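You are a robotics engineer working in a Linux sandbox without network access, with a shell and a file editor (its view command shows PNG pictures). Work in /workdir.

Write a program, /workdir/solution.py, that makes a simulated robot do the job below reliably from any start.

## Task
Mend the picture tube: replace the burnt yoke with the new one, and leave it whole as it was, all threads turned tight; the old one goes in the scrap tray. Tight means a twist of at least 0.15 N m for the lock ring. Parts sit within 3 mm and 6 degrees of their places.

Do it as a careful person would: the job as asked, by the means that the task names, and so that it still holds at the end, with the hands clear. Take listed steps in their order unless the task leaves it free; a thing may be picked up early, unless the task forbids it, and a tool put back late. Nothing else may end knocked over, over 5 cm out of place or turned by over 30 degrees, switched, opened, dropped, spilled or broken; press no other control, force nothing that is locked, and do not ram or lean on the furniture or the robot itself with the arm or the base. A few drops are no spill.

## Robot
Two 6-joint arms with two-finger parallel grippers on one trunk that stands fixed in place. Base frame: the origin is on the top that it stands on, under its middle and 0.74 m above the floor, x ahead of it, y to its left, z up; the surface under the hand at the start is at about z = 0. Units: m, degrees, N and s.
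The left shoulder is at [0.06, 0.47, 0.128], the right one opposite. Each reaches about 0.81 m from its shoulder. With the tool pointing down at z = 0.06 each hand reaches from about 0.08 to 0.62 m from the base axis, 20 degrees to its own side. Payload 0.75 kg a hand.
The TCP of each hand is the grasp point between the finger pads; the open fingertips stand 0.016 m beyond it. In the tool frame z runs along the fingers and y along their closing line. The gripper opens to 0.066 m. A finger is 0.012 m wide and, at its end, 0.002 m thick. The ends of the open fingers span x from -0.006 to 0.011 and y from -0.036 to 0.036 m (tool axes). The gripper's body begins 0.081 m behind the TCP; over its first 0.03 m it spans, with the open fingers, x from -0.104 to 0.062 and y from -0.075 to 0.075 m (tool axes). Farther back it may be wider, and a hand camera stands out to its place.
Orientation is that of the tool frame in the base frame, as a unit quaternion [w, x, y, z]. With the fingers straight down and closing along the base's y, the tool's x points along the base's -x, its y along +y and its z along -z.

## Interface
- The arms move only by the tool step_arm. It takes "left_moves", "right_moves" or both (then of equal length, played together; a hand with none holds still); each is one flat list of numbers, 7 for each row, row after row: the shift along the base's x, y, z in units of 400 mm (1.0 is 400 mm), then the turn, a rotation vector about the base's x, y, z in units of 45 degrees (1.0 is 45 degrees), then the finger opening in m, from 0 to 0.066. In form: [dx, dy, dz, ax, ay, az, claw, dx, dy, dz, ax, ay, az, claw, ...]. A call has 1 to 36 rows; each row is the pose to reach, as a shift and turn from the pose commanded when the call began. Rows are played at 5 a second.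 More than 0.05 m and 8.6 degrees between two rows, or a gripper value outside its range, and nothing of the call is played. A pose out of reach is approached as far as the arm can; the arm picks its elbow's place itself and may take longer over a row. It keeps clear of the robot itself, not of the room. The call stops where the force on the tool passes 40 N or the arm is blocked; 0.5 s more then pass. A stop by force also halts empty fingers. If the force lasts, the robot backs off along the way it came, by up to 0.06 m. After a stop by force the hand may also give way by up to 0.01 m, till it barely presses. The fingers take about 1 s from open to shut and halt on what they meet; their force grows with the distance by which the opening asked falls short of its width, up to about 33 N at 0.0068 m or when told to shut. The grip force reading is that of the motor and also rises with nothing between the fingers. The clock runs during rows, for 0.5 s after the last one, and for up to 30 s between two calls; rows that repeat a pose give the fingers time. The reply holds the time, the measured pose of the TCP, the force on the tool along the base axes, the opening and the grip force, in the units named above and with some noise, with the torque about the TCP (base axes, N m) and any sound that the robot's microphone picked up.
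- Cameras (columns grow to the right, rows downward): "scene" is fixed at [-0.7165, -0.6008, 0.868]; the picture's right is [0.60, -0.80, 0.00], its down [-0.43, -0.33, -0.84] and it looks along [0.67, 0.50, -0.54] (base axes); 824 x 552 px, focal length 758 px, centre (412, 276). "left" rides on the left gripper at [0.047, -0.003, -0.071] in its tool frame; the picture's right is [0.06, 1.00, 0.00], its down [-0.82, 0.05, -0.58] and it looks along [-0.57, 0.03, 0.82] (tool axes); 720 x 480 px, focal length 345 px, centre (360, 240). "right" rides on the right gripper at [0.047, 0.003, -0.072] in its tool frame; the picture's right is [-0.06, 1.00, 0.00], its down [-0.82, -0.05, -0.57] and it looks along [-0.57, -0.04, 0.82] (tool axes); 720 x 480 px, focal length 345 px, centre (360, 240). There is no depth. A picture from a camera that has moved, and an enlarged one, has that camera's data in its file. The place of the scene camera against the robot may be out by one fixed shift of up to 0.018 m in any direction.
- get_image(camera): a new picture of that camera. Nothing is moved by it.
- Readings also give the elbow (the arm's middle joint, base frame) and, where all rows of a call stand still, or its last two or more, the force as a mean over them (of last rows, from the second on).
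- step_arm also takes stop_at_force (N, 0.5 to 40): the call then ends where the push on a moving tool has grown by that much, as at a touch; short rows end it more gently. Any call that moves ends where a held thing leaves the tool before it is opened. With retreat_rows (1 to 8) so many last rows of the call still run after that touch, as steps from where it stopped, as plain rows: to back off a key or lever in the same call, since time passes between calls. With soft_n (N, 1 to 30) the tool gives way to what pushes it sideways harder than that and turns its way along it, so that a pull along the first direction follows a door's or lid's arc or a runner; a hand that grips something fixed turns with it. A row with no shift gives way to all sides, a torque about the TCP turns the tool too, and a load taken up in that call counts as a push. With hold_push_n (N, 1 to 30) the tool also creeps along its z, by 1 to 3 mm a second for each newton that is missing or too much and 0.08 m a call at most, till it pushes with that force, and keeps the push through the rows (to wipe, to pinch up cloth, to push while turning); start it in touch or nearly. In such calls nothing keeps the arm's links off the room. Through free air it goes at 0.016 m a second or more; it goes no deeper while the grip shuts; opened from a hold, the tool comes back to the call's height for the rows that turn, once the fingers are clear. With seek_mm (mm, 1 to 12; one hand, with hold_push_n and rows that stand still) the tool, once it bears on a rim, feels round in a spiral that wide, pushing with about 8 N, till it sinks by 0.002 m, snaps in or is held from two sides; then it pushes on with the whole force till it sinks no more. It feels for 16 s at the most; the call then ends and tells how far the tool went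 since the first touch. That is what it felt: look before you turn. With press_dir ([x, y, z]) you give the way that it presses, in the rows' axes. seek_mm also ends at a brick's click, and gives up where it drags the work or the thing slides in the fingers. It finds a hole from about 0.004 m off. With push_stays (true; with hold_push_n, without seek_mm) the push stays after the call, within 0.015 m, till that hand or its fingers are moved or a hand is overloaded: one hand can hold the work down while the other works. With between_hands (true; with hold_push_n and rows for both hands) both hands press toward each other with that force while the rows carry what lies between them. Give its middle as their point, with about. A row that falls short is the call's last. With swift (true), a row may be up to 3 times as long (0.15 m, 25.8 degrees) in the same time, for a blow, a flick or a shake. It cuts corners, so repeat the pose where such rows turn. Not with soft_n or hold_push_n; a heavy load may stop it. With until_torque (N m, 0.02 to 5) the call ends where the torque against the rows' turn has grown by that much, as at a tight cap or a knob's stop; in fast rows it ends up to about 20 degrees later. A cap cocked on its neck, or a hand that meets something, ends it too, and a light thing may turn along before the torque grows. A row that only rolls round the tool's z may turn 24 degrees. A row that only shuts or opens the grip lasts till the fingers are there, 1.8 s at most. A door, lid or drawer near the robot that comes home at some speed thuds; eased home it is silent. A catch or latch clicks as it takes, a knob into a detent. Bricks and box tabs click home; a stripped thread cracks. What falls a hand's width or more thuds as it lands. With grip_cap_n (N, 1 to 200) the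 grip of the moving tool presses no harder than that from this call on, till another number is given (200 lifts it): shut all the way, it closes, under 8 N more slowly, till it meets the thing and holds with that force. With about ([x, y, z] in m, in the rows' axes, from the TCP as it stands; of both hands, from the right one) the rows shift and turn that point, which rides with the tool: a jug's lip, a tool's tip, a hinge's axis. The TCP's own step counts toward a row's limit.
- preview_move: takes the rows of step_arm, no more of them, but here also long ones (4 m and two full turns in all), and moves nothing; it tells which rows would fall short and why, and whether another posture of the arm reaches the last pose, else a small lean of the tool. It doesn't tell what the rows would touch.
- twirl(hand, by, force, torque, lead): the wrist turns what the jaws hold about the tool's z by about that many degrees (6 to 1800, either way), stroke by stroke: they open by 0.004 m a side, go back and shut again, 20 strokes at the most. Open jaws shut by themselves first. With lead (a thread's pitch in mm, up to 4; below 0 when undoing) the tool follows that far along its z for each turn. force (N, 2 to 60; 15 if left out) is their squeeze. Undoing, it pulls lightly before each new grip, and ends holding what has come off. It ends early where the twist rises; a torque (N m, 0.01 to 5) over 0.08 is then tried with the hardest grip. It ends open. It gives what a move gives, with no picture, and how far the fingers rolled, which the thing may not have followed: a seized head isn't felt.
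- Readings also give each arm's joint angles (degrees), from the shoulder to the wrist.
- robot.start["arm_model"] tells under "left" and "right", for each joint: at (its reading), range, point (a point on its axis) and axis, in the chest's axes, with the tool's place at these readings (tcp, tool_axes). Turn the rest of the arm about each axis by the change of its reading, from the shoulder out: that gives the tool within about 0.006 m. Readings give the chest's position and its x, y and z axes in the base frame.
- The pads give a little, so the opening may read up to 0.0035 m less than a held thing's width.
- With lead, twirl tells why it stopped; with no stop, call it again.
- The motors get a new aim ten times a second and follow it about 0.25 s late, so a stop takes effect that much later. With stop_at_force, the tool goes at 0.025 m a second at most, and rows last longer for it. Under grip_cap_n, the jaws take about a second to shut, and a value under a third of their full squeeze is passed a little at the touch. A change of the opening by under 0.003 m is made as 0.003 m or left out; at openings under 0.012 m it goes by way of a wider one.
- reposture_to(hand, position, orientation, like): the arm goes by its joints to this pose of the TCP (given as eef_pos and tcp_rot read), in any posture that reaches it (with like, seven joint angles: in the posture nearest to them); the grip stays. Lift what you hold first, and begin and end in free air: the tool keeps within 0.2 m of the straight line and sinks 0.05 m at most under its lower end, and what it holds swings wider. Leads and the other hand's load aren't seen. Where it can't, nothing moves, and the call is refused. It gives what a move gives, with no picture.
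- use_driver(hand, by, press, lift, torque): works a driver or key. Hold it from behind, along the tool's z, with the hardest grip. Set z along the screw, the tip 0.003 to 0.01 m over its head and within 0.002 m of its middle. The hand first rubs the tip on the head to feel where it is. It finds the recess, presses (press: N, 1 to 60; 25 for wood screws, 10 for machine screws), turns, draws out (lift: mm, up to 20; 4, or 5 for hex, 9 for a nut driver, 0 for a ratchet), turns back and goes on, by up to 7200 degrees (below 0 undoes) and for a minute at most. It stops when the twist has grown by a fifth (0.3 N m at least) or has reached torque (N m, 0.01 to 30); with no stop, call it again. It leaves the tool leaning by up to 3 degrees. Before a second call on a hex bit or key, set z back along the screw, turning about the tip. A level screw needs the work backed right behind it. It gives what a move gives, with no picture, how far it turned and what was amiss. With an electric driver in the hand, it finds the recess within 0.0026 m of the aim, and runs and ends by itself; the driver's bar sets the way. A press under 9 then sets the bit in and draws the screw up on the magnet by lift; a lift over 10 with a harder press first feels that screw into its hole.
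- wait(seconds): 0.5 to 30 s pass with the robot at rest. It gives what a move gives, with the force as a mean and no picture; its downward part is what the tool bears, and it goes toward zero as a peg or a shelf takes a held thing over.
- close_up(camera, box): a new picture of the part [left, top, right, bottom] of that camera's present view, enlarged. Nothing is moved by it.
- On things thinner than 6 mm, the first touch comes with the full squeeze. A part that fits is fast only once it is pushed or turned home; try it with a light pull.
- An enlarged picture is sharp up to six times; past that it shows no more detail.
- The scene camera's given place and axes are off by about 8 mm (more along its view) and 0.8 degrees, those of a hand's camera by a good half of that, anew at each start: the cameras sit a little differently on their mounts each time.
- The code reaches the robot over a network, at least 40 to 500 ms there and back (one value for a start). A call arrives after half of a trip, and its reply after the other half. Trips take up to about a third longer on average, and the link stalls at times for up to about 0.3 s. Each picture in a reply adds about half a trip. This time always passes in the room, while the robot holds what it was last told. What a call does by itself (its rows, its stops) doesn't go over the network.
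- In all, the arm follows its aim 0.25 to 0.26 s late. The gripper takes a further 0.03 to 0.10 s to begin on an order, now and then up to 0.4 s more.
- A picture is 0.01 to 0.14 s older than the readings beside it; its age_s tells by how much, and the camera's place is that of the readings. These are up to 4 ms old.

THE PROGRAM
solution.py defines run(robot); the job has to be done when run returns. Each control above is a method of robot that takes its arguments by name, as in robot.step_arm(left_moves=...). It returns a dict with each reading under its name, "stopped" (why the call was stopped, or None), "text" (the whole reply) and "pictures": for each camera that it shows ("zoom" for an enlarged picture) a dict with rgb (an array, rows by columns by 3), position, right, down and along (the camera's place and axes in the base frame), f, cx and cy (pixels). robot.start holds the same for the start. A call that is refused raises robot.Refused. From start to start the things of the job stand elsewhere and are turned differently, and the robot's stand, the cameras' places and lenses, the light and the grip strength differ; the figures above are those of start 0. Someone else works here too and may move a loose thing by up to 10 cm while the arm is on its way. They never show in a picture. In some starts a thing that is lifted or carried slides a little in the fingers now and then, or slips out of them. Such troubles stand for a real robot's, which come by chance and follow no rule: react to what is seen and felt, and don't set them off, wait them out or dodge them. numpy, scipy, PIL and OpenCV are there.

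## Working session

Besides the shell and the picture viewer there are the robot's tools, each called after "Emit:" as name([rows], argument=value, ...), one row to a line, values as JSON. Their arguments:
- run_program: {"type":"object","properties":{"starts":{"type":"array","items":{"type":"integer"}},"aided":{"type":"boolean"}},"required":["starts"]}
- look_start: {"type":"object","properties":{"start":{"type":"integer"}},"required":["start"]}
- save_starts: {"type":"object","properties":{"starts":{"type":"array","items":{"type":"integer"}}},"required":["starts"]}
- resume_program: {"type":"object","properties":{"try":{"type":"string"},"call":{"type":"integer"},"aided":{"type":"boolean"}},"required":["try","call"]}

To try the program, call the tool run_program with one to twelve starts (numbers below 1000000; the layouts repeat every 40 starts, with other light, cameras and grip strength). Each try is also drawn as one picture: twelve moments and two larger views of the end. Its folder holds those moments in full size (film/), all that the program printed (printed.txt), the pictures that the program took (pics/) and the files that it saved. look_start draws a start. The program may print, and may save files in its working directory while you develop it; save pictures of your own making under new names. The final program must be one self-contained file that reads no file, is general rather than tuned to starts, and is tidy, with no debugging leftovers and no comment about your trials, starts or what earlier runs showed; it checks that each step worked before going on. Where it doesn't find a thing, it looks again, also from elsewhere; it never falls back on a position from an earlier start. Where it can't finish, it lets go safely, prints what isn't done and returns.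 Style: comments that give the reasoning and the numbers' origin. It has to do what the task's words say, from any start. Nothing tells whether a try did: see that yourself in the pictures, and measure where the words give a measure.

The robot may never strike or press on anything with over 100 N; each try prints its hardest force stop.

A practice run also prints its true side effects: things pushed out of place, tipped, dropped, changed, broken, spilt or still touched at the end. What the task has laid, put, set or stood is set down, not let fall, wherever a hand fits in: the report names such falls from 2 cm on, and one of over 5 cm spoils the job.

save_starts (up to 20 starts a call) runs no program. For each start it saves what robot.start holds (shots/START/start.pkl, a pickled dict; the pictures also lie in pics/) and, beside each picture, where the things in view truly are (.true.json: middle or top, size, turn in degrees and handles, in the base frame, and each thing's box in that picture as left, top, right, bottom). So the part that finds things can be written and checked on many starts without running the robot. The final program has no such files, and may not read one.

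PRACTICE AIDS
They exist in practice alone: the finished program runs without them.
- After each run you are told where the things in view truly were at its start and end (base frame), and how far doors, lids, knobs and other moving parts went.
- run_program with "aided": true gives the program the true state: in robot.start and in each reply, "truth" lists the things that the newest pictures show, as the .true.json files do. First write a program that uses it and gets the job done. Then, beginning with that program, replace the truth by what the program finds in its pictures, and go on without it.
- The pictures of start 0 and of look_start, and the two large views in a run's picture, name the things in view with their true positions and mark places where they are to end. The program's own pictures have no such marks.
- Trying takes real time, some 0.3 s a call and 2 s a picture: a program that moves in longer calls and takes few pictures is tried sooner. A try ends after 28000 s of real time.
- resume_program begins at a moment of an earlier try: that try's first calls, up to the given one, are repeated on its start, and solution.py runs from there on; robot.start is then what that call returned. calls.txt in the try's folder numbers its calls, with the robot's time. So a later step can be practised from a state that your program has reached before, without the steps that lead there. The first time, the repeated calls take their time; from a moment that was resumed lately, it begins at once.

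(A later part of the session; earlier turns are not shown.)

```bash
cd /workdir; cat src/p3_vis.py
```

```text
# ---------------------------------------------------------------- seeing

# How much a colour is of a tone, from the logarithms of red, green and blue, so that the light's
# strength drops out. Each is scaled to grow by about 1 across a clear edge of that tone.
TONES = {
    'red': lambda r, g, b: (r - np.maximum(g, b)) / 0.4,
    'green': lambda r, g, b: (g - np.maximum(r, b)) / 0.2,
    'blue': lambda r, g, b: (b - np.maximum(r, g)) / 0.3,
    'yellow': lambda r, g, b: (np.minimum(r, g) - b + g / 2) / 0.5,
    'copper': lambda r, g, b: (r - g) / 0.3,
    'wood': lambda r, g, b: (r - b) / 0.15,
    'grey': lambda r, g, b: np.maximum(0.25 - np.abs(b - r - 0.25), -0.4) / 0.08,  # cooler than the table, but not blue
    'white': lambda r, g, b: np.minimum(np.minimum(r, g), b) / 0.25,
    'bright': lambda r, g, b: (r + g + b) / 3 / 0.1,
    'light': lambda r, g, b: (r + g + b) / 3 / 0.3,
    'dim': lambda r, g, b: -(r + g + b) / 3 / 0.1,
    'dark': lambda r, g, b: -(r + g + b) / 3 / 0.4,
    'black': lambda r, g, b: -(r + g + b) / 3 / 0.6,
}


def contrast(inner, outer, tones):
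    """From 0 to 1, how much more the inner colours than the outer ones are of (any one of) these tones."""
    inner, outer = (np.moveaxis(np.log(rgb + 10), -1, 0) for rgb in (inner, outer))
    return np.clip(np.max([TONES[tone](*inner) - TONES[tone](*outer) for tone in tones.split()], axis=0), 0, 1)


class View:
    """A picture, the pose of its camera, and the solids (fingers, a held part) that hide some of it."""

    def __init__(self, picture, pose=None, cover=()):
        self.rgb = cv2.GaussianBlur(picture['rgb'].astype(np.float32), (0, 0), 0.8)
        self.pose, self.cover = pose, list(cover)
        self.f = picture['f']
        self.centre = np.array([picture['cx'], picture['cy']]) - 0.5
        self.size = np.array(self.rgb.shape[1::-1])

    def behind(self, solids):
        """The same view with more in the way."""
        view = copy.copy(self)
        view.cover = self.cover + list(solids)
        return view

    def project(self, points, pose=None):
        pose = self.pose if pose is None else pose
        q = (np.asarray(points) - pose[:3, 3]) @ pose[:3, :3]
        return self.f * q[..., :2] / np.maximum(q[..., 2:], 0.005) + self.centre

    def inside(self, pixels):
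        return np.all((pixels > 4) & (pixels < self.size - 5), axis=-1)

    def pick(self, image, pixels):
        ij = np.clip(np.round(pixels), 0, self.size - 1).astype(int)
        return image[ij[..., 1], ij[..., 0]]

    def silhouette(self, solids, margin=0, mask=None):
        mask = np.zeros(self.size[::-1], np.uint8) if mask is None else mask
        for points in solids:
            hull = cv2.convexHull(np.round(np.clip(self.project(points), -5000, 5000)).astype(np.int32))
            cv2.fillConvexPoly(mask, hull, 1)
            if margin:
                cv2.polylines(mask, [hull], True, 1, 2 * margin + 1)
        return mask


def outline(view, model, T):
    """Points on the visible outlines of a model's solids: (solid's number, model points, normals in the picture)."""
    hidden = view.silhouette(view.cover, 2)
    solids = placed(model, T)
    for k in reversed(range(len(model))):
        points, tone = model[k]
        if tone:
            pixels = view.project(solids[k][0])
            a = cv2.convexHull(pixels.astype(np.float32), returnPoints=False)[:, 0]
            b = np.roll(a, -1)
            side = pixels[b] - pixels[a]
            length = norm(side, axis=1) + 1e-9
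            ends = np.cumsum(length)
            along = np.arange(1, ends[-1], np.clip(ends[-1] / 60, 2, 6))
            e = np.searchsorted(ends, along)
            share = 1 - (ends[e] - along) / length[e]
            P = points[a[e]] + (points[b[e]] - points[a[e]]) * share[:, None]
            N = np.column_stack([side[e, 1], -side[e, 0]]) / length[e, None]
            at = view.project(apply(T, P))
            # There is no edge where a solid lies in front of another of its own tone.
            alike = view.silhouette([p for p, t in solids[:k] if t == tone])
            seen = view.inside(at) & (view.pick(hidden, at) == 0) & (view.pick(alike, at + 1.5 * N) == 0)
            if seen.any():
                yield k, P[seen], N[seen]
        view.silhouette([solids[k][0]], 2, hidden)


def find_edges(view, pixels, normals, tone, reach):
    """Along each normal, the nearest clear edge that has the tone on its inner side: (offsets, clearness)."""
    s = np.arange(-np.ceil(reach) - 3, np.ceil(reach) + 4)
    grid = (pixels[:, None] + normals[:, None] * s[:, None]).astype(np.float32)
    rgb = cv2.remap(view.rgb, grid[..., 0], grid[..., 1], cv2.INTER_LINEAR, borderMode=cv2.BORDER_REPLICATE)
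    slope = norm(rgb[:, 2:] - rgb[:, :-2], axis=2) / 2
    mid = slope[:, 1:-1]
    clear = (mid >= slope[:, :-2]) * (mid >= slope[:, 2:]) * mid / (mid + 3)
    clear *= contrast(rgb[:, :-4], rgb[:, 4:], tone)
    best = np.argmax(clear * np.exp(-0.5 * (s[2:-2] / (1.2 * reach)) ** 2), axis=1)
    rows = np.arange(len(best))
    before, top, after = (slope[rows, best + k] for k in range(3))
    between = np.clip(0.5 * (before - after) / np.minimum(before - 2 * top + after, -1e-6), -0.5, 0.5)
    return s[2:-2][best] + between, clear[rows, best]


class Match:
    """A model fitted to a view's edges, starting at pose T, which is trusted to sd_mm and sd_deg.

    The search narrows through the given reaches (pixels). The result is the pose, and the outline
    points that found their edge.
    """

    def __init__(self, view, model, T, sd_mm, sd_deg, reaches=(10, 6, 4, 2.5), pivot=None):
        self.view, self.pose, self.share, self.hits = view, T, 0.0, np.zeros(len(model), int)
        self.tried = np.zeros(len(model), int)
        prior = 1 / np.r_[np.broadcast_to(sd_mm, 3) * MM, np.broadcast_to(sd_deg, 3)] ** 2
        pivot = T[:3, 3] if pivot is None else pivot
        x = np.zeros(6)

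        def moved(x):
            return frame(x[:3]) @ about(pivot, turn(x[3:])) @ T

        for reach in reaches:
            found = []
            for k, P, N in outline(view, model, moved(x)):
                at = view.project(apply(moved(x), P))
                offset, clear = find_edges(view, at, N, model[k][1], reach)
                found.append((np.full(len(P), k), P, N, at + N * offset[:, None], clear))
            if not found:
                return
            solid, self.points, self.normals, self.edges, clear = map(np.concatenate, zip(*found))
            for scale in (reach / 2, reach / 3, reach / 4):
                r = self.misses(moved(x))
                J = np.column_stack([(self.misses(moved(x + d)) - r) / 1e-5 for d in np.eye(6) * 1e-5])
                w = clear * (clear > 0.2) / (1 + (r / scale) ** 2) ** 2 / max(2.0, scale) ** 2
                x -= np.linalg.solve(J.T @ (J * w[:, None]) + np.diag(prior), J.T @ (w * r) + prior * x)
        self.pose = moved(x)
        # An edge counts within 1.5 pixels, or within the 0.5 mm to which the models are true.
        distance = norm(apply(self.pose, self.points) - view.pose[:3, 3], axis=1)
        good = (np.abs(self.misses(self.pose)) < np.maximum(1.5, 0.5 * MM * view.f / distance)) & (clear > 0.3)
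        self.points, self.normals, self.edges = self.points[good], self.normals[good], self.edges[good]
        self.share = good.mean()
        self.tried = np.bincount(solid, minlength=len(model))
        self.hits = np.bincount(solid[good], minlength=len(model))

    def misses(self, T, camera=None):
        return np.sum((self.view.project(apply(T, self.points), camera) - self.edges) * self.normals, axis=1)


def level(T):
    return upright(T[:3, 3], yaw_of(T))


def narrowing(view, T, mm):
    """Reaches for a Match that may begin this far off."""
    first = max(4, mm * MM * view.f / norm(T[:3, 3] - view.pose[:3, 3]))
    return np.geomspace(first, 2.5, int(np.log(first / 2.5) / 0.45) + 2)


def best_of(matches):
    return max(matches, key=lambda match: match.hits.sum() * match.share, default=None)


def shows_turn(match, part):
    marks = list(part.marks)
    return match.share > 0.6 and (not marks or match.hits[marks].sum() >= max(5, 0.55 * match.tried[marks].sum()))


def convincing(match, part):
    """A part's marks must show, unless three other outlines do: a yoke's terminal block is often out of sight."""
    outlines = np.sum(match.hits > np.maximum(8, 0.7 * match.tried))
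    return match.hits.sum() > 20 and (shows_turn(match, part) or (match.share > 0.7 and outlines >= 3))


def slid(view, model, T, mm):
    """T slid level, by up to so much, to where the model's outlines have the most contrast: (from 0 to 1, pose)."""
    steps = np.linspace(-mm, mm, 2 * int(mm / 2) + 1) * MM
    shifts = np.array([[x, y, 0] for x in steps for y in steps])
    across = max(2, 1.5 * MM * view.f / norm(T[:3, 3] - view.pose[:3, 3]))
    scores = [np.zeros((len(shifts), 1))]
    for k, P, N in outline(view, model, T):
        at, step = view.project(apply(T, P[::2]) + shifts[:, None]), across * N[::2]
        scores.append(contrast(view.pick(view.rgb, at - step), view.pick(view.rgb, at + step), model[k][1]))
    scores = np.hstack(scores).mean(axis=1)
    return scores.max(), frame(shifts[scores.argmax()]) @ T


def match_standing(view, part, T, mm=14):
    """Fit a part that stands upright within so many mm of pose T; if it is not turned as T says, try every turn."""
    def fit(T):
        return Match(view, part.model, T, (4, 4, 2), (0.7, 0.7, 10), narrowing(view, T, 4))

    match = fit(slid(view, part.model, T, mm)[1])
    if not (shows_turn(match, part) and match.share > 0.8):
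        # Steps of 15 degrees move a tab or terminal by no more than the search reaches.
        turns = [slid(view, part.model, T @ upright(yaw=yaw), mm) for yaw in np.arange(0, part.symmetry, min(15, part.symmetry / 3))]
        matches = [fit(T) for _, T in sorted(turns, key=lambda turned: -turned[0])[:6]]
        match = best_of(m for m in matches if shows_turn(m, part)) or best_of([match] + matches)
    return match if convincing(match, part) else None


def likely_places(view, cues, z, around, radius):
    """Where a thing may stand with its foot at height z, by its colours alone: the best few, as (score, place)."""
    size = cues[0][2][0] * MM
    steps = np.arange(-radius, radius, max(3 * MM, size / 10))
    grid = np.stack(np.meshgrid(around[0] + steps, around[1] + steps, z), axis=-1)[:, :, 0]
    hidden = view.silhouette(view.cover, 2)
    score = 0
    for tone, inner, outer in cues:
        a, b = (view.project(grid[:, :, None] + disc(*circle, 12)) for circle in (inner, outer))
        seen = view.inside(a) & view.inside(b) & (view.pick(hidden, a) == 0) & (view.pick(hidden, b) == 0)
        hits = contrast(view.pick(view.rgb, a), view.pick(view.rgb, b), tone) * seen
        score = score + hits.sum(axis=-1) / np.maximum(seen.sum(axis=-1), 9) / len(cues)
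    score = cv2.GaussianBlur(score, (0, 0), 1)
    places = []
    while len(places) < 4 and score.max() > 0.15:
        places.append((score.max(), grid[np.unravel_index(score.argmax(), score.shape)]))
        score[norm(grid - places[-1][1], axis=-1) < 0.8 * size] = 0
    return places


def search(view, part, around, radius):
    """Matches of a part that stands upright within a radius of a place, the best first."""
    matches = [match_standing(view, part, frame(p)) for score, p in likely_places(view, part.cues, 0.0, around, radius) if score > 0.4]
    return sorted(filter(None, matches), key=lambda match: -match.share)


def facing(view, part, T):
    """A part's body with its solids in the order in which they hide each other in this view."""
    eye = apply(inv(T), view.pose[:3, 3])[2]
    return sorted(part.body, key=lambda solid: -abs(solid[0][:, 2].mean() - eye))


def match_lying(view, part, T, mm=4, deg=8):
    """Fit a part that lies anyhow within so many mm and degrees of pose T."""
    body = facing(view, part, T)
    T = slid(view, body, T, mm)[1]
    return Match(view, body, T, 4, deg, narrowing(view, T, 4), apply(T, part.middle))


def search_lying(views, part, place):
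    """The pose of a part that lies anyhow near a place. One outline fits several poses; a second view tells them apart."""
    first, second = views
    places = [p for cues in (part.patch, part.cues) for _, p in likely_places(first, cues, place[2], place, 0.04)[:1]] or [place]
    places = places if norm(places[0] - places[-1]) > 0.012 else places[:1]
    tilts = range(0, 91 if part in REVERSIBLE else 181, 15)
    poses = [upright(p, yaw) @ resting(part, frame(R=turn([tilt, 0, 0]))) for p in places for tilt in tilts for yaw in ANY_HEADING]
    ranked = sorted((slid(first, facing(first, part, T), T, 18) for T in poses), key=lambda found: -found[0])
    pairs = []
    for _, T in ranked[:16]:
        one = match_lying(first, part, T, 0)
        pairs.append((one, match_lying(second, part, one.pose, 4, 2)))
    one, two = max(pairs, key=lambda pair: sum(match.hits.sum() * match.share for match in pair))
    log('    lying', part.name, '%.2f %.2f' % (one.share, two.share), one.hits, two.hits, 'tilt %.0f' % tilt_of(two.pose), (apply(two.pose, part.middle) * 1e3).round())  #DEV
    both_fit = all(match.share > 0.7 and match.hits.sum() > 20 for match in (one, two))
    return two.pose if both_fit and one.share + two.share > 1.55 else None


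def search_tube(view):
    """Match the whole tube with a camera that may still be 6 degrees out: first its stand, then its turn."""
    places = [p for score, p in likely_places(view, TUBE.cues, 0.0, view.pose[:3, 3], 0.6)[:2] if score > 0.4]
    stand = best_of(Match(view, STAND, upright(p, yaw), 25, (3, 3, 15), narrowing(view, frame(p), 45))
                    for p in places for yaw in range(0, 180, 30))
    match = stand and best_of(Match(view, TUBE.model, stand.pose @ upright(yaw=yaw), 8, 3, narrowing(view, stand.pose, mm))
                              for yaw in range(0, 360, 90) for mm in (8, 20))
    return match if match and match.share > 0.7 and shows_turn(match, TUBE) else None


def bare_table(view, samples):
    """Mask of the pixels that show bare table: smooth stretches of its colour that hold one of the sample points."""
    logs = np.log(cv2.GaussianBlur(view.rgb, (0, 0), 1.2) + 10)
    slope = norm(np.concatenate(np.gradient(logs, axis=(0, 1)), axis=2), axis=2)
    # Shadows fade by under 2 % a pixel; outlines, print and the table's edge are steeper.
    smooth = (slope < 0.035) & (view.silhouette(view.cover, 2) == 0) & (view.rgb.min(axis=2) > 50)
    pixels = view.project(samples)
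    pixels = pixels[view.inside(pixels) & view.pick(smooth, pixels)]
    if len(pixels) < 5:
        return np.zeros_like(smooth)

    def stretches(mask):
        _, labels = cv2.connectedComponents(cv2.erode(mask.astype(np.uint8), np.ones((3, 3))), connectivity=4)
        counts = np.bincount(view.pick(labels, pixels), minlength=labels.max() + 1)
        return (counts >= 3)[labels] & (labels > 0)

    # The table is warmer in colour than the floor and the leaflet, but not where the picture is burnt out.
    warmth = logs[..., :2].mean(axis=2) - logs[..., 2]
    glare = np.clip((view.rgb.max(axis=2) - 235) / 15, 0, 1)
    plain = stretches(smooth) & (glare == 0)
    if plain.sum() > 500:
        off = warmth - np.percentile(warmth[plain], 65)
        smooth &= (off < 0.08) & (off > -0.075 - 0.2 * glare)
    return cv2.dilate(stretches(smooth).astype(np.uint8), np.ones((5, 5))) > 0
```

```bash
cd /workdir; cat src/p4_arm.py
```

```text
# ---------------------------------------------------------------- the arms

DOWN = frame(R=np.diag([-1.0, 1.0, -1.0]))  # the tool with its fingers straight down, the camera looking along x
TIPS = 16                                   # mm by which the fingertips stand beyond the TCP
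WIDE_OPEN = 0.066
TRAVEL_Z = 0.34                             # a yoke hanging from the fingers then clears the 0.27 m high leaflet
FARTHEST = 0.555                            # from the shoulder, for a hand that points straight down and carries a part
JOINTS = [0, 1, 3, 4, 5, 6]                 # the third of the seven listed joints does not move

# A finger, in mm from its inner face in the tool frame: the tip that stands out in the hand's picture,
# the part that adjoins it, and a generous hull of the whole.
FINGER_TIP = [[8.15, 0, 15.8], [8.15, 1.5, 15.8], [-1.8, 0, 15.8], [14.2, 15.1, -14.55], [-12.6, 2.9, -14.55]]
FINGER_ROOT = [[14.2, 15.1, -14.55], [-12.6, 2.9, -14.55], [12.2, 13, -11.5], [-11.6, 2.9, -11.5],
               [-12.6, 2.9, -25], [14.2, 15.1, -25]]
FINGER = [[8.2, 0, 16], [8.2, 2, 16], [-1.8, 0, 16], [17, 22, -30], [-22, 4, -45], [20, 3, -30],
          [20, 40, -50], [-20, 30, -50]]


def both_fingers(shape, opening):
    return [(np.array(shape) * MM + [0, opening / 2, 0]) * [1, side, 1] for side in (-1, 1)]


def hand(p, heading):
    """The tool pointing down at p. The heading is the way that its camera looks."""
    return upright(p, heading) @ DOWN


def heading_of(T):
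    return yaw_of(T @ DOWN)


def leaning(deg):
    """The tool pointing down, but leaning about the fingers' closing line. Above 0 its camera's side is the lower."""
    return DOWN @ frame(R=turn([0, -deg, 0]))


def lean_of(T):
    return tilt_of(T @ DOWN)


def drawn_back(T, mm):
    return T @ frame([0, 0, -mm * MM])


class Arm:
    """One arm. Poses given to it and told by it are true ones: the readings corrected by `calibrate`."""

    def __init__(self, robot, side):
        self.robot, self.side = robot, side
        model = robot.start['arm_model'][side]
        chest = frame(robot.start['chest position'], np.transpose(robot.start['chest axes']))
        self.points = apply(chest, np.array(model['point'])[JOINTS])
        axes = np.array(model['axis'])[JOINTS] @ chest[:3, :3].T
        self.axes = axes / norm(axes, axis=1, keepdims=True)
        self.zero = np.array(model['at'])[JOINTS]
        self.tool = chest @ frame(model['tcp'], Rotation.from_matrix(np.transpose(model['tool_axes'])).as_matrix())
        self.lengths = norm(np.diff([*self.points[[1, 2, 4]], self.tool[:3, 3]], axis=0), axis=1)  # upper arm, forearm, hand
        self.offsets, self.shift, self.wobble = np.zeros(6), np.zeros(3), np.eye(4)
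        # Friction and weight keep a joint this many degrees behind its aim, when it has moved up or down.
        # These are measured at half reach; `follow` learns them anew all the time.
        self.lag_up = np.array([0.1, -0.1, 0.0, 0.3, 0.45, 0.2])
        self.lag_down = np.array([-0.2, -1.8, -0.8, -0.1, -0.25, -0.3])
        self.read(robot.start)
        self.aim, self.aim_known, self.claw = self.tcp, False, WIDE_OPEN  # what was last commanded
        picture = robot.start['pictures'][side]
        axes = np.column_stack([picture['right'], picture['down'], picture['along']])
        self.mount = inv(self.tcp) @ frame(picture['position'], Rotation.from_matrix(axes).as_matrix())
        self.tube = None                   # the tube's pose as this arm has it
        self.load, self.held = None, DOWN  # the part in the fingers, and its pose in the tool frame
        self.width = 0                     # the opening with which they took it
        self.balked = False                # it has touched something on its way down to the table

    def read(self, reply):
        w, x, y, z = reply[self.side + '_tcp_rot']
        self.tcp = frame(reply[self.side + '_eef_pos'], Rotation.from_quat([x, y, z, w]).as_matrix())
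        # The pose is read more finely than the joint angles are.
        self.joints = self.inverse(self.tcp, np.array(reply[self.side + '_joint angles'])[JOINTS], steps=2)
        self.force = np.array(reply[self.side + '_force'])
        self.torque = np.array(reply[self.side + '_torque'])
        self.opening = reply[self.side + '_gripper_width']
        self.stopped, self.text = reply['stopped'], reply['text']

    # -------- kinematics

    def forward(self, joints):
        """The tool's pose as the readings have it, and its change per degree of each joint."""
        T, axes, points = np.eye(4), [], []
        for point, axis, R in zip(self.points, self.axes, turn(self.axes * (joints - self.zero)[:, None])):
            axes.append(T[:3, :3] @ axis)
            points.append(apply(T, point))
            T = T @ about(point, R)
        T = T @ self.tool
        return T, np.hstack([np.radians(np.cross(axes, T[:3, 3] - points)), axes]).T

    def inverse(self, T, joints, steps=25):
        for _ in range(steps):
            now, J = self.forward(joints)
            step = np.linalg.lstsq(J, gap(T, now), rcond=1e-5)[0]
            joints = joints + step / max(1, np.abs(step[:5]).max() / 15)
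            if np.abs(step).max() < 1e-3:
                break
        return joints

    def pose_at(self, joints):
        return frame(self.shift) @ self.forward(joints + self.offsets)[0]

    def joints_at(self, T, near):
        return self.inverse(frame(-self.shift) @ T, near + self.offsets) - self.offsets

    @property
    def pose(self):
        return self.pose_at(self.joints)

    @property
    def shoulder(self):
        return self.points[1] + self.shift

    def polar(self, p):
        """Distance and direction of a place from the shoulder."""
        dx, dy = p[:2] - self.shoulder[:2]
        return np.hypot(dx, dy), np.degrees(np.arctan2(dy, dx))

    def around(self, radius, direction, z):
        return np.r_[(self.shoulder + radius * toward(direction))[:2], z]

    def ceiling(self, radius):
        """How high the tool can point down at this distance.

        The elbow stays bent by 18 degrees, and the forearm rises by 29 degrees at most, which keeps
        the wrist 7 degrees from its end.
        """
        upper, fore, tool = self.lengths
        out, up, _ = fore * toward(29)
        by_elbow = np.sqrt(max((np.cos(np.radians(9)) * (upper + fore)) ** 2 - radius ** 2, 0))
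        by_wrist = up + np.sqrt(max(upper ** 2 - (radius - out) ** 2, 0))
        return self.shoulder[2] + min(by_elbow, by_wrist) - tool

    def roll_for(self, T):
        """The wrist's roll, clockwise as seen from above, for a tool that points down."""
        return wrap(self.polar(T[:3, 3])[1] - heading_of(T))

    @property
    def roll(self):
        # The left arm counts its turns about the vertical the other way.
        return (self.joints[5] + self.offsets[5]) * np.sign(self.axes[0, 2])

    def elbow_and_wrist(self, T):
        upper, fore, tool = self.lengths
        wrist = apply(T, [0, 0, -tool])
        way, span = wrist - self.shoulder, norm(wrist - self.shoulder)
        along = (upper ** 2 - fore ** 2 + span ** 2) / (2 * span)
        across = np.cross(way, toward(self.polar(wrist)[1] + 90)) * np.sqrt(max(upper ** 2 - along ** 2, 0))
        return self.shoulder + (way * along + across) / span, wrist

    def reaches(self, T):
        """Within the limits of `ceiling`, and without the wrist going straight or flipping over.

        The wrist rolls 175 degrees each way. Its offset may take 8 of these, and a sideways lean twice its own angle.
        """
        elbow, wrist = self.elbow_and_wrist(T)
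        forearm = (wrist - elbow) / norm(wrist - elbow)
        radius, direction = self.polar(wrist)
        return (radius > 0.1 and norm(wrist - self.shoulder) < 0.989 * self.lengths[:2].sum()
                and 25 < np.degrees(np.arccos(forearm @ T[:3, 2])) < 119.5
                and np.cross(forearm, T[:3, 2]) @ toward(direction + 90) > 0
                and abs(self.roll_for(T)) + 2 * max(lean_of(T) - 8, 0) < 166)

    def aloft(self, T):
        """The pose above T in which to travel. Beyond 0.5 m the ceiling is too low for that."""
        radius, direction = self.polar(T[:3, 3])
        radius = min(radius, 0.5)
        return hand(self.around(radius, direction, min(TRAVEL_Z, self.ceiling(radius))), heading_of(T))

    # -------- moving

    def call(self, control, **arguments):
        try:
            self.read(getattr(self.robot, control)(**arguments))
        except self.robot.Refused as refusal:
            raise Mishap(f'a move was refused ({refusal})')

    def take_aim(self):
        """Rows count from the commanded pose, which no reading tells: command a known one.

        The robot changes that pose by itself at a stop, and wherever it holds the arm clear of its own body.
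        """
        self.aim, self.aim_known = self.tcp, True
        x, y, z, w = Rotation.from_matrix(self.aim[:3, :3]).as_quat().tolist()
        with suppress(Mishap):  # refused close to the body; then the measured pose is the best guess
            self.call('reposture_to', hand=self.side, position=self.aim[:3, 3].tolist(), orientation=[w, x, y, z],
                      like=np.insert(self.joints, 2, 0).tolist())

    def play(self, aims, **options):
        """Send commanded poses as rows, in as many calls as it takes, until done or stopped."""
        for first in range(0, len(aims), 36):
            rows = [np.r_[gap(T, self.aim) / [0.4, 0.4, 0.4, 45, 45, 45], self.claw] for T in aims[first:first + 36]]
            self.call('step_arm', **{self.side + '_moves': np.ravel(rows).tolist()}, **options)
            self.aim = self.tcp if self.stopped else aims[first + len(rows) - 1]
            self.aim_known &= not self.stopped
            if self.load and ('left the tool' in self.text or not self.holds()):
                raise Mishap(f'the {self.load.name} slipped out of the fingers')
            if self.stopped:
                return

    def follow(self, postures, learn=True):
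        """Lead the joints through these postures, each aimed ahead by what friction holds it back."""
        if not self.aim_known:
            self.take_aim()
        lag = self.inverse(self.aim, self.joints) - self.joints
        aims, way, mark = [], np.zeros(6), self.joints
        for joints in postures:
            moving = np.abs(joints - mark) > 0.07  # less than this is the readings' noise
            way = np.where(moving, np.sign(joints - mark), way)
            mark = np.where(moving, joints, mark)
            lag = np.select([way > 0, way < 0], [self.lag_up, self.lag_down], lag)
            aims.append(self.forward(joints + lag)[0])
        self.play(aims + aims[-1:])
        if self.stopped:
            raise Mishap(f'the {self.side} arm was stopped ({self.stopped})')
        miss = postures[-1] - self.joints
        log('      follow', len(postures), way.astype(int), 'miss', miss, 'lag', lag, 'F', self.force) if VERBOSE else 0  #DEV
        if np.abs(miss).max() > 7:
            # Far more than friction explains: the arm has held back, to keep clear of the trunk.
            self.aim_known = False
            raise Mishap(f'the {self.side} arm did not get through')
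        if learn:
            self.lag_up = np.clip(self.lag_up + 0.55 * miss * (way > 0), -1.5, 2)
            self.lag_down = np.clip(self.lag_down + 0.55 * miss * (way < 0), -3.5, 0.8)

    def relax(self):
        """Stop pressing: aim so that each joint is in the middle of its friction. It then stays put when the fingers open."""
        if not self.aim_known:
            self.take_aim()
        self.play([self.forward(self.joints + (self.lag_up + self.lag_down) / 2)[0]] * 2)

    def line(self, T, step_mm=10, learn=True):
        """Move in a straight line, by step_mm a row. Learn nothing of friction while touching things."""
        way = gap(T, self.pose)
        postures = [self.joints]
        for between in straight(self.pose, T, max(2, int(max(norm(way[:3]) / (step_mm * MM), norm(way[3:]) / 5)) + 1)):
            postures.append(self.joints_at(between, postures[-1]))
        self.follow(postures[1:], learn)

    def route(self, T, floor, lowest_z, bend):
        """Tool poses that lead from above here to above T, as low as `floor` allows, and what speaks against them.

        Without a bend the way is straight. With one it leads round the shoulder, and makes the change of
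        reach late (above 1) or early (below 1).
        """
        (r0, a0), (r1, a1) = self.polar(self.pose[:3, 3]), self.polar(T[:3, 3])
        shares = np.linspace(0, 1, 60)
        if bend:
            radii, directions = r0 + (r1 - r0) * shares ** bend, a0 + (a1 - a0) * shares
        else:
            radii, directions = np.transpose([self.polar(p) for p in np.linspace(self.pose[:3, 3], T[:3, 3], len(shares))])
            if radii.min() < min(r0, r1, 0.19) - MM or np.abs(np.diff(directions)).max() > 90:
                return None, np.inf
        radii = np.minimum(radii, FARTHEST)  # a leaning hand gets farther, but only at the ends of the way
        # The wrist never rolls the way across its end.
        rolls = np.linspace(self.roll + wrap(self.roll_for(self.pose) - self.roll), self.roll_for(T), len(shares))
        poses = [hand(self.around(r, a, 0), a - roll) for r, a, roll in zip(radii, directions, rolls)]
        needs = np.array([max(floor(P), min(self.pose[2, 3], T[2, 3])) for P in poses])
        limits = np.minimum([self.ceiling(radius) for radius in radii], TRAVEL_Z)
        cost = np.clip(needs - limits, 0, 0.1).sum() + np.clip(needs, lowest_z, TRAVEL_Z).mean() + 0.015 * (bend not in (0, 1))
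        needs = np.clip(needs, lowest_z, TRAVEL_Z)
        needs[[0, -1]] = np.maximum(needs[[0, -1]], [self.pose[2, 3], T[2, 3]])
        # Climb and sink by no more than 3 to 1. A degree of roll counts as a millimetre.
        along = np.cumsum([0] + [norm(gap(B, A) * [1, 1, 1, MM, MM, MM]) for A, B in zip(poses, poses[1:])])
        heights = np.minimum(np.max(needs - 3 * np.abs(along - along[:, None]), axis=1), limits)
        return [at_height(P, z) for P, z in zip(poses, heights)], cost

    def travel(self, T, floor, lowest_z):
        """Go to T: straight up, across, and straight down. `floor` tells how high the tool must be in each pose."""
        if not self.reaches(T):
            raise Mishap(f'the {self.side} arm does not reach the place')
        self.take_aim()
        across = min((self.route(T, floor, lowest_z, bend) for bend in (1, 0, 0.4, 2.5)), key=lambda route: route[1])[0]
        path = [self.joints]
        for P in straight(self.pose, across[0], 8) + across[1:] + straight(across[-1], T, 8):
            path.append(self.joints_at(P, path[-1]))
        path = np.array(path)
        poses = [self.forward(joints)[0] for joints in path]
        steps = np.array([gap(B, A) for A, B in zip(poses, poses[1:])])
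        # 22 mm and 5.5 degrees a row leave room for the lag within step_arm's limits of 50 mm and 8.6 degrees.
        turns = np.maximum(norm(steps[:, 3:], axis=1), np.abs(np.diff(path[:, 5])) / 2)
        rows = np.r_[0, np.cumsum(np.maximum(norm(steps[:, :3], axis=1) / 0.022, turns / 5.5) + 1e-6)]
        at = np.linspace(0, rows[-1], int(rows[-1]) + 3)[1:]
        self.follow(np.column_stack([np.interp(at, rows, joint) for joint in path.T]))

    def settle(self, T, within_mm=1.0):
        """Correct the last millimetres, in free air."""
        for _ in range(6):
            if self.force[2] > 12:  # friction alone reads as up to 5 N
                raise Mishap(f'the {self.side} hand has met something')
            miss = gap(T, self.pose)
            if norm(miss[:3] * [1, 1, 0.6]) < within_mm * MM and norm(miss[3:]) < within_mm:
                break
            self.line(T, 4)
        log('    settle', _, mmdeg(gap(T, self.pose)))  #DEV

    def feel(self, T, step_mm):
        """Go up or down to T in short steps, until something holds the tool back. Tells how many mm are left.

        The soft arm presses with only some 4 N for each millimetre that it stays behind. Friction alone
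        reads as up to 5 N on the way down and 9 N on the way up. It may also stall a step or two, till
        its lag is learnt.
        """
        way = np.sign(T[2, 3] - self.pose[2, 3])
        lags, stalls = (self.lag_up, self.lag_down), 0
        while True:
            left = way * (T[2, 3] - self.pose[2, 3]) / MM
            step = min(step_mm, left)
            self.line(raised(T, way * (step - left)), 3)
            now = way * (T[2, 3] - self.pose[2, 3]) / MM
            log('     feel %.1f->%.1f' % (left, now), mmdeg(gap(T, self.pose))[[0, 1, 3, 4, 5]], 'F', self.force) if VERBOSE else 0  #DEV
            stalls = stalls + 1 if left - now < 0.35 * step else 0
            if now < 1 or stalls > 2 or (left - now < 0.7 * step and -way * self.force[2] > (14 if way > 0 else 8)):
                log('    feel ends %.1f' % now, mmdeg(gap(T, self.pose))[[0, 1, 3, 4, 5]], 'F', self.force)  #DEV
                self.lag_up, self.lag_down = lags  # what a touch has taught is not friction
                return now

    def spin(self, deg, row_deg=20, **options):
        """Roll the wrist, anticlockwise as seen from above. A call's rows cannot tell more than half a turn."""
        while abs(deg) > 0.1:
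            now = np.clip(deg, -150, 150)
            angles = np.linspace(0, -now, int(np.ceil(abs(now) / row_deg)) + 1)[1:]
            self.play([self.aim @ upright(yaw=angle) for angle in angles], **options)
            if self.stopped:
                return
            deg -= now

    def grip(self, opening):
        self.claw, self.load = float(opening), None
        self.play([self.aim] * 3)

    def holds(self):
        """Is the load still held as it was taken? The pads give by 3.5 mm at most."""
        return self.opening > self.width - 4 * MM

    def is_empty(self):
        """No part is thinner than 8 mm."""
        return self.opening < 3 * MM

    def pause(self):
        self.call('wait', seconds=1)

    def heard_a_click(self):
        return any(sound in self.text for sound in ('snap', 'click'))

    # -------- seeing

    def look(self):
        view = View(self.robot.get_image(camera=self.side)['pictures'][self.side])
        view.joints, view.opening = self.joints, self.opening
        return self.place(view)

    def place(self, view):
        """Give a view its pose by what is now known of the arm."""
        tool = self.pose_at(view.joints)
        view.pose = tool @ self.wobble @ self.mount
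        view.cover = [apply(tool, finger) for finger in both_fingers(FINGER, view.opening)]
        return view

    def find_fingers(self, views):
        """Correct the camera's place on the hand, which may be 15 mm out, by the fingers' outlines."""
        # Each pixel's brightest value in these views shows the dark fingers on a light ground. Lifting the
        # darkest values wipes out the edges within the fingers.
        view = copy.copy(views[0])
        view.rgb, view.cover = np.max([view.rgb for view in views], axis=0), []
        view.rgb = np.maximum(view.rgb, 0.3 * np.percentile(view.rgb, 75))
        model = [(p, 'dark') for p in both_fingers(FINGER_TIP, view.opening)]
        model += [(p, None) for p in both_fingers(FINGER_ROOT, view.opening)]
        steps = np.array([-12, -4, 4, 12]) * MM
        best = best_of(Match(view, model, self.pose_at(view.joints) @ frame([x, y, z]), 8, 0.4, (35, 25, 15, 8, 4, 2.5))
                       for x in steps for y in steps for z in steps)
        log('fingers %.2f' % best.share, best.hits, mmdeg(gap(inv(best.pose) @ best.view.pose, self.mount)))  #DEV
        if best.share < 0.8:
            raise Trouble(f'the {self.side} camera does not show the fingers')
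        self.mount = inv(best.pose) @ best.view.pose

    def calibrate(self, matches):
        """Find the joints' offsets and the tube's pose from matches of the tube, which stands upright at z = 0."""
        # What is to be expected: joint offsets (degrees), a shift (m), a turn of the camera about the
        # fingertips (degrees), and the error of the tube's place (m) and turn (degrees).
        spread = np.r_[1.5, 0.6, 0.6, 3, 3, 3, [6 * MM] * 3, [0.3] * 3, 0.05, 0.05, 10]
        guess = matches[0].pose

        def misses(x):
            self.offsets, self.shift, wobble, (dx, dy, yaw) = np.split(x * spread, [6, 9, 12])
            self.wobble = about(np.array([0, 0, TIPS * MM]), turn(wobble))
            self.tube = upright([guess[0, 3] + dx, guess[1, 3] + dy, 0], yaw_of(guess) + yaw)
            return np.concatenate([match.misses(self.tube, self.pose_at(match.view.joints) @ self.wobble @ self.mount) / 2
                                   for match in matches] + [x])

        left = misses(least_squares(misses, np.zeros(len(spread)), loss='soft_l1').x)
        log('calibrate', len(matches), self.offsets, self.shift * 1e3, self.tube[:3, 3] * 1e3, '%.1f' % yaw_of(self.tube), 'px %.2f' % (2 * np.median(np.abs(left))))  #DEV
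        return 2 * np.median(np.abs(left))

    def agree_on(self, tube):
        """Shift and turn this arm's frame so that it has the tube where the other arm has it."""
        tool = tube @ inv(self.tube) @ self.pose
        self.offsets[0] += wrap(yaw_of(tube) - yaw_of(self.tube)) * np.sign(self.axes[0, 2])
        self.shift, self.tube = self.shift + tool[:3, 3] - self.pose[:3, 3], tube
```

```bash
cd /workdir; cat src/p5_table.py; cat src/dev.py src/x5.py
```

```text
# ---------------------------------------------------------------- the table

CELL = 4 * MM
TALLEST = 0.27  # the leaflet's height, which is taken for anything unknown

# The trunk and its post, and the base of an arm about its shoulder's axis.
TRUNK = [drum(50, 0, 100), drum(45, 0, 1000) - [0.03, 0, 0]]
ARM_BASE = [drum(100, 0, 30), drum(80, 0, 220)]  # with the 20 mm by which the robot holds the hand off


def hand_points(opening):
    """Points on the hand's underside, in the tool frame: the fingers, the camera, and the body with its bracket."""
    camera = [[80, y, -55] for y in (-25, 0, 25)]
    body = [[x, y, -81] for x in np.linspace(-120, 62, 8) for y in np.linspace(-75, 75, 7)]
    return np.vstack(both_fingers(FINGER_TIP + FINGER, opening) + [np.array(camera + body) * MM])


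OPEN_HAND = hand_points(WIDE_OPEN)


def clears_table(T):
    """With the tool at T, are the corner of its body and its camera above the table?"""
    return apply(T, np.array([[-104, 0, -81], [80, 0, -55]]) * MM)[:, 2].min() > 0


def arm_points(arm, T):
    """Points under the open hand, the wrist and the forearm, with the tool at T."""
    elbow, wrist = arm.elbow_and_wrist(T)
    spine = np.vstack([np.linspace(apply(T, [0, 0, -0.15]), wrist, 2), np.linspace(wrist, elbow, 8)[1:6]])
    return np.vstack([apply(T, OPEN_HAND), np.reshape(spine[:, None] + disc(35, -40, 6), (-1, 3))])


def grown(tops, mm):
    """A relief in which everything is so much wider and higher."""
    size = 2 * round(mm * MM / CELL) + 1
    tops = cv2.dilate(tops, cv2.getStructuringElement(cv2.MORPH_ELLIPSE, (size, size)))
    return tops + (tops > 0) * mm * MM


class Table:
    """A map of where the table has been seen bare."""

    def __init__(self):
        self.origin = np.array([-0.2, -0.9])
        ij = np.moveaxis(np.indices((250, 450)), 0, -1)
        self.cells = np.dstack([self.origin + ij * CELL, np.zeros(ij.shape[:2])])
        self.votes = np.zeros(ij.shape[:2])  # views that show a cell bare, less those that show it covered

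    def index(self, points):
        return np.clip(np.round((points[..., :2] - self.origin) / CELL).astype(np.int32), 0, np.array(self.votes.shape) - 1)

    def at(self, values, points):
        ij = self.index(points)
        return values[ij[..., 0], ij[..., 1]]

    def room(self, taken=False):
        """For each cell, the distance to the nearest that is taken or not known to be bare. Specks do not count."""
        bare = cv2.medianBlur((self.votes > 0).astype(np.uint8), 3) * np.logical_not(taken)
        return cv2.distanceTransform(bare, cv2.DIST_L2, 5) * CELL

    def add(self, view, tube):
        """Count a view's votes. What is known to be bare, and the strip round the stand, show it the table's colour."""
        strip = apply(tube, np.vstack([screen_outline(100 + mm, 85 + mm, 8, 0) for mm in (12, 24)]))
        mask = bare_table(view, np.vstack([strip, self.cells[::3, ::3][self.room()[::3, ::3] > 0.02]]))
        if mask.any():
            pixels = view.project(self.cells)
            seen = view.inside(pixels) & (view.pick(view.silhouette(view.cover, 4), pixels) == 0)
            seen &= norm(self.cells - view.pose[:3, 3], axis=-1) < 0.7
            self.votes += np.where(view.pick(mask, pixels), 1, -1) * seen

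    def near(self, place, mm):
        return norm(self.cells[..., :2] - place[:2], axis=-1) < mm * MM

    def relief(self, things):
        """For each cell, the height of the highest of these convex solids over it."""
        tops = np.zeros(self.votes.shape)
        for points in things:
            under = np.zeros(tops.shape, np.uint8)
            cv2.fillConvexPoly(under, cv2.convexHull(self.index(points)[:, ::-1].astype(np.int32)), 1)
            faces = ConvexHull(np.vstack([points, points * [1, 1, 0] - [0, 0, MM]]), qhull_options='QJ').equations
            faces = faces[faces[:, 2] > 0.3]
            roof = np.min(-(self.cells[under > 0] @ faces[:, :3].T + faces[:, 3]) / faces[:, 2], axis=1, initial=points[:, 2].max())
            tops[under > 0] = np.maximum(tops[under > 0], roof)
        return tops


class Surroundings:
    """What the hand has to keep clear of: the known solids, and whatever else is not bare table."""

    def __init__(self, table, things):
        self.table = table
        tops = table.relief(things)
        self.room = table.room(tops > 0)
        self.known = {mm: grown(tops, mm) for mm in (0, 6, 12, 20)}
        # The map shows a thing larger than it is, by the table that it hides and its shadow.
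        self.unknown = TALLEST * ((table.room() == 0) & (grown(tops, 30) == 0))
        self.all = np.maximum(self.known[20], grown(self.unknown, 8))

    def floor(self, T, points):
        """How high the tool must be near pose T for these points, given in its frame, to pass over everything."""
        points = apply(T, points)
        return T[2, 3] + np.max(self.table.at(self.all, points) - points[:, 2])

    def hides(self, eye, place):
        sight = np.linspace(eye, place + [0, 0, 0.02], 30)
        return np.any(self.table.at(self.known[0], sight) > sight[:, 2])

    def crowding(self, points):
        """How hemmed in these points are: 0 with room all round, about 1 with 6 mm to spare, over 8 if they would touch."""
        inside = {mm: self.table.at(tops, points) > np.maximum(points[:, 2], 0) for mm, tops in self.known.items()}
        near = sum(weight * inside[mm].any() for mm, weight in ((0, 8), (6, 1), (12, 0.4), (20, 0.1))) + 0.2 * inside[0].sum()
        # Most unknown things are low, so they matter most under the lowest points.
        return near + 2 * np.average(self.table.at(self.unknown, points) > 0, weights=1 / (np.abs(points[:, 2]) + 0.02))


# ---- development wrapper
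import pickle,time,traceback
np.set_printoptions(precision=2,suppress=True,linewidth=220,legacy='1.25')
LOG=open('log.txt','w'); PICS=[]; CALLS=[0]; VERBOSE=True; SPY=[None]
def log(*x): print('[%d]'%CALLS[0],*x,file=LOG,flush=True)
def mmdeg(g): return np.r_[g[:3]*1e3,g[3:]].round(1)
T0=time.time(); MAX_CALLS=1300; MAX_S=9500
class Halt(BaseException): pass
class Spy:
    def __init__(s,robot): s.r=robot; s.start=robot.start; s.Refused=robot.Refused; s.truth=robot.start.get('truth'); SPY[0]=s
    def __getattr__(s,name):
        def f(**kw):
            CALLS[0]+=1
            if CALLS[0]>MAX_CALLS or time.time()-T0>MAX_S: raise Halt()
            r=getattr(s.r,name)(**kw)
            if r.get('truth'): s.truth=r['truth']
            extra=[l for l in r['text'].split('\n') if l.strip() and not l.startswith(('left','right','chest','t:','stops so far'))]
            if name not in('get_image','close_up') and (extra or r['stopped']): log('   >>',name,' | '.join(extra)[:300],'|',r['stopped'] if str(r['stopped'])[:30] not in r['text'] else '')
            return r
        return f
_look=Arm.look
def look(self,tag=''):
    v=_look(self)
    PICS.append(dict(call=CALLS[0],tag=tag,side=self.side,pose=v.pose,cover=v.cover,tool=self.pose,f=v.f,opening=self.opening,truth=self.robot.truth,joints=self.joints,tube=self.tube,load=self.load and self.load.name,held=self.held)); return v
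Arm.look=look
def note(what,part,pose,arm=None):
    if part is None: return
    name=part.name.replace(' ring',' magnet ring') if part in RINGS else part.name
    t=[t for t in SPY[0].truth or [] if t['name']==name and 'centre' in t]
    log('  *',what,part.name,None if pose is None else (pose[:3,3]*1e3).round(1),None if pose is None else '%.1f'%yaw_of(pose)+' T%.0f'%tilt_of(pose)*(not is_upright(pose)),'w %.1f'%(arm.opening*1e3) if arm else '','| last truth',*([t[0]['centre'][:2],t[0]['foot_top_z'][0],t[0]['yaw'],t[0]['tilt']] if t else []))
PARTS={p.name:p for p in OLD_STACK+[NEW_YOKE,TRAY]}; PARTS[None]=None; STATES={}; RESUME=None; JOB=[None]
def nm(p): return p and p.name
def checkpoint(job):
    STATES[CALLS[0]]=dict(call=CALLS[0],arms=[{**{k:copy.deepcopy(v) for k,v in a.__dict__.items() if k not in('robot','load')},'load':nm(a.load)} for a in job.arms],worker=job.arms.index(job.worker),arm=job.arms.index(job.arm),
        stack=[p.name for p in job.stack],unsure=[p.name for p in job.unsure],part=nm(job.part),lost=job.lost,scrapped=job.scrapped,failures=list(job.failures),wrong=job.wrong_way_up,poses={p.name:T for p,T in job.poses.items()},votes=job.table.votes.astype(np.int8))
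def restore(job):
    R=RESUME
    if not R: return False
    for a,d in zip(job.arms,R['arms']): a.__dict__.update(d); a.load=PARTS[a.load]
    job.worker=job.arms[R['worker']]; job.arm=job.arms[R['arm']]; job.stack=[PARTS[n] for n in R['stack']]; job.unsure={PARTS[n] for n in R['unsure']}; job.poses={PARTS[n]:T for n,T in R['poses'].items()}
    job.part=PARTS[R['part']]; job.lost=R['lost']; job.scrapped=R['scrapped']; job.failures=R['failures']; job.wrong_way_up=R['wrong']
    job.table.votes=R['votes']*1.; CALLS[0]=R['call']; return True
_run=run
def run(robot):
    if RESUME: Arm.__init__=lambda s,r,side: s.__dict__.update(robot=r,load=None)
    try: _run(robot)
    except Halt: log('HALT'); print('HALT')
    except Exception: log('CRASH',traceback.format_exc()); print('CRASH',traceback.format_exc().split('\n')[-2])
    finally:
        job=JOB[0]
        pickle.dump(PICS,open('L.pkl','wb')); pickle.dump(job.table.votes,open('T.pkl','wb'))
        pickle.dump(STATES,open('S.pkl','wb'))

# ---- drop experiment
import os
RNG=np.random.default_rng(int.from_bytes(os.urandom(4),'little')); DROP=[None]
_ALL=[(p.name,w) for p in OLD_STACK for w in('off','on') if (p,w)!=(BURNT_YOKE,'on') and p is not LOCK_RING]+[('new yoke','on')]*2
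PLAN={_ALL[i] for i in RNG.choice(len(_ALL),2,replace=False)}|{('lock ring',['off','on'][RNG.integers(2)])}
log('PLAN',PLAN)
_play=Arm.play
def play(self,aims,**o):
    if DROP[0] is None or not self.load: return _play(self,aims,**o)
    p=np.array([a[:2,3] for a in aims]); d=norm(p-self.tube[:2,3],axis=1)
    ok=[i for i in range(1,min(len(aims),33)) if DROP[0][0]<=d[i]<=DROP[0][1]] or [min(len(aims)//2,32)]
    k=int(RNG.choice(ok)); DROP[0]=None; aims=aims[:k+2]; part=self.load
    rows=[np.r_[gap(T,self.aim)/[0.4,0.4,0.4,45,45,45],0 if i<k-1 else WIDE_OPEN] for i,T in enumerate(aims)]
    log('!!! DROP',part.name,'dist %.0f'%(d[k]*1e3),'foot %.0f'%((aims[k]@self.held)[2,3]*1e3))
    self.call('step_arm',**{self.side+'_moves':np.ravel(rows).tolist()}); self.aim=self.tcp if self.stopped else aims[-1]; self.claw=WIDE_OPEN; self.load=None
    raise Mishap('dropped')
Arm.play=play
_go=Job.go
def go(self,arm,T):
    if arm.load:
        key=(arm.load.name,'on' if norm(gap(T,arm.tube)[:2])<.03 else 'off' if norm(gap(arm.pose,arm.tube)[:2])<.03 else '')
        if key in PLAN: PLAN.remove(key); DROP[0]=(.06,.125) if key[1]=='off' else (.075,.14)
    return _go(self,arm,T)
Job.go=go
```

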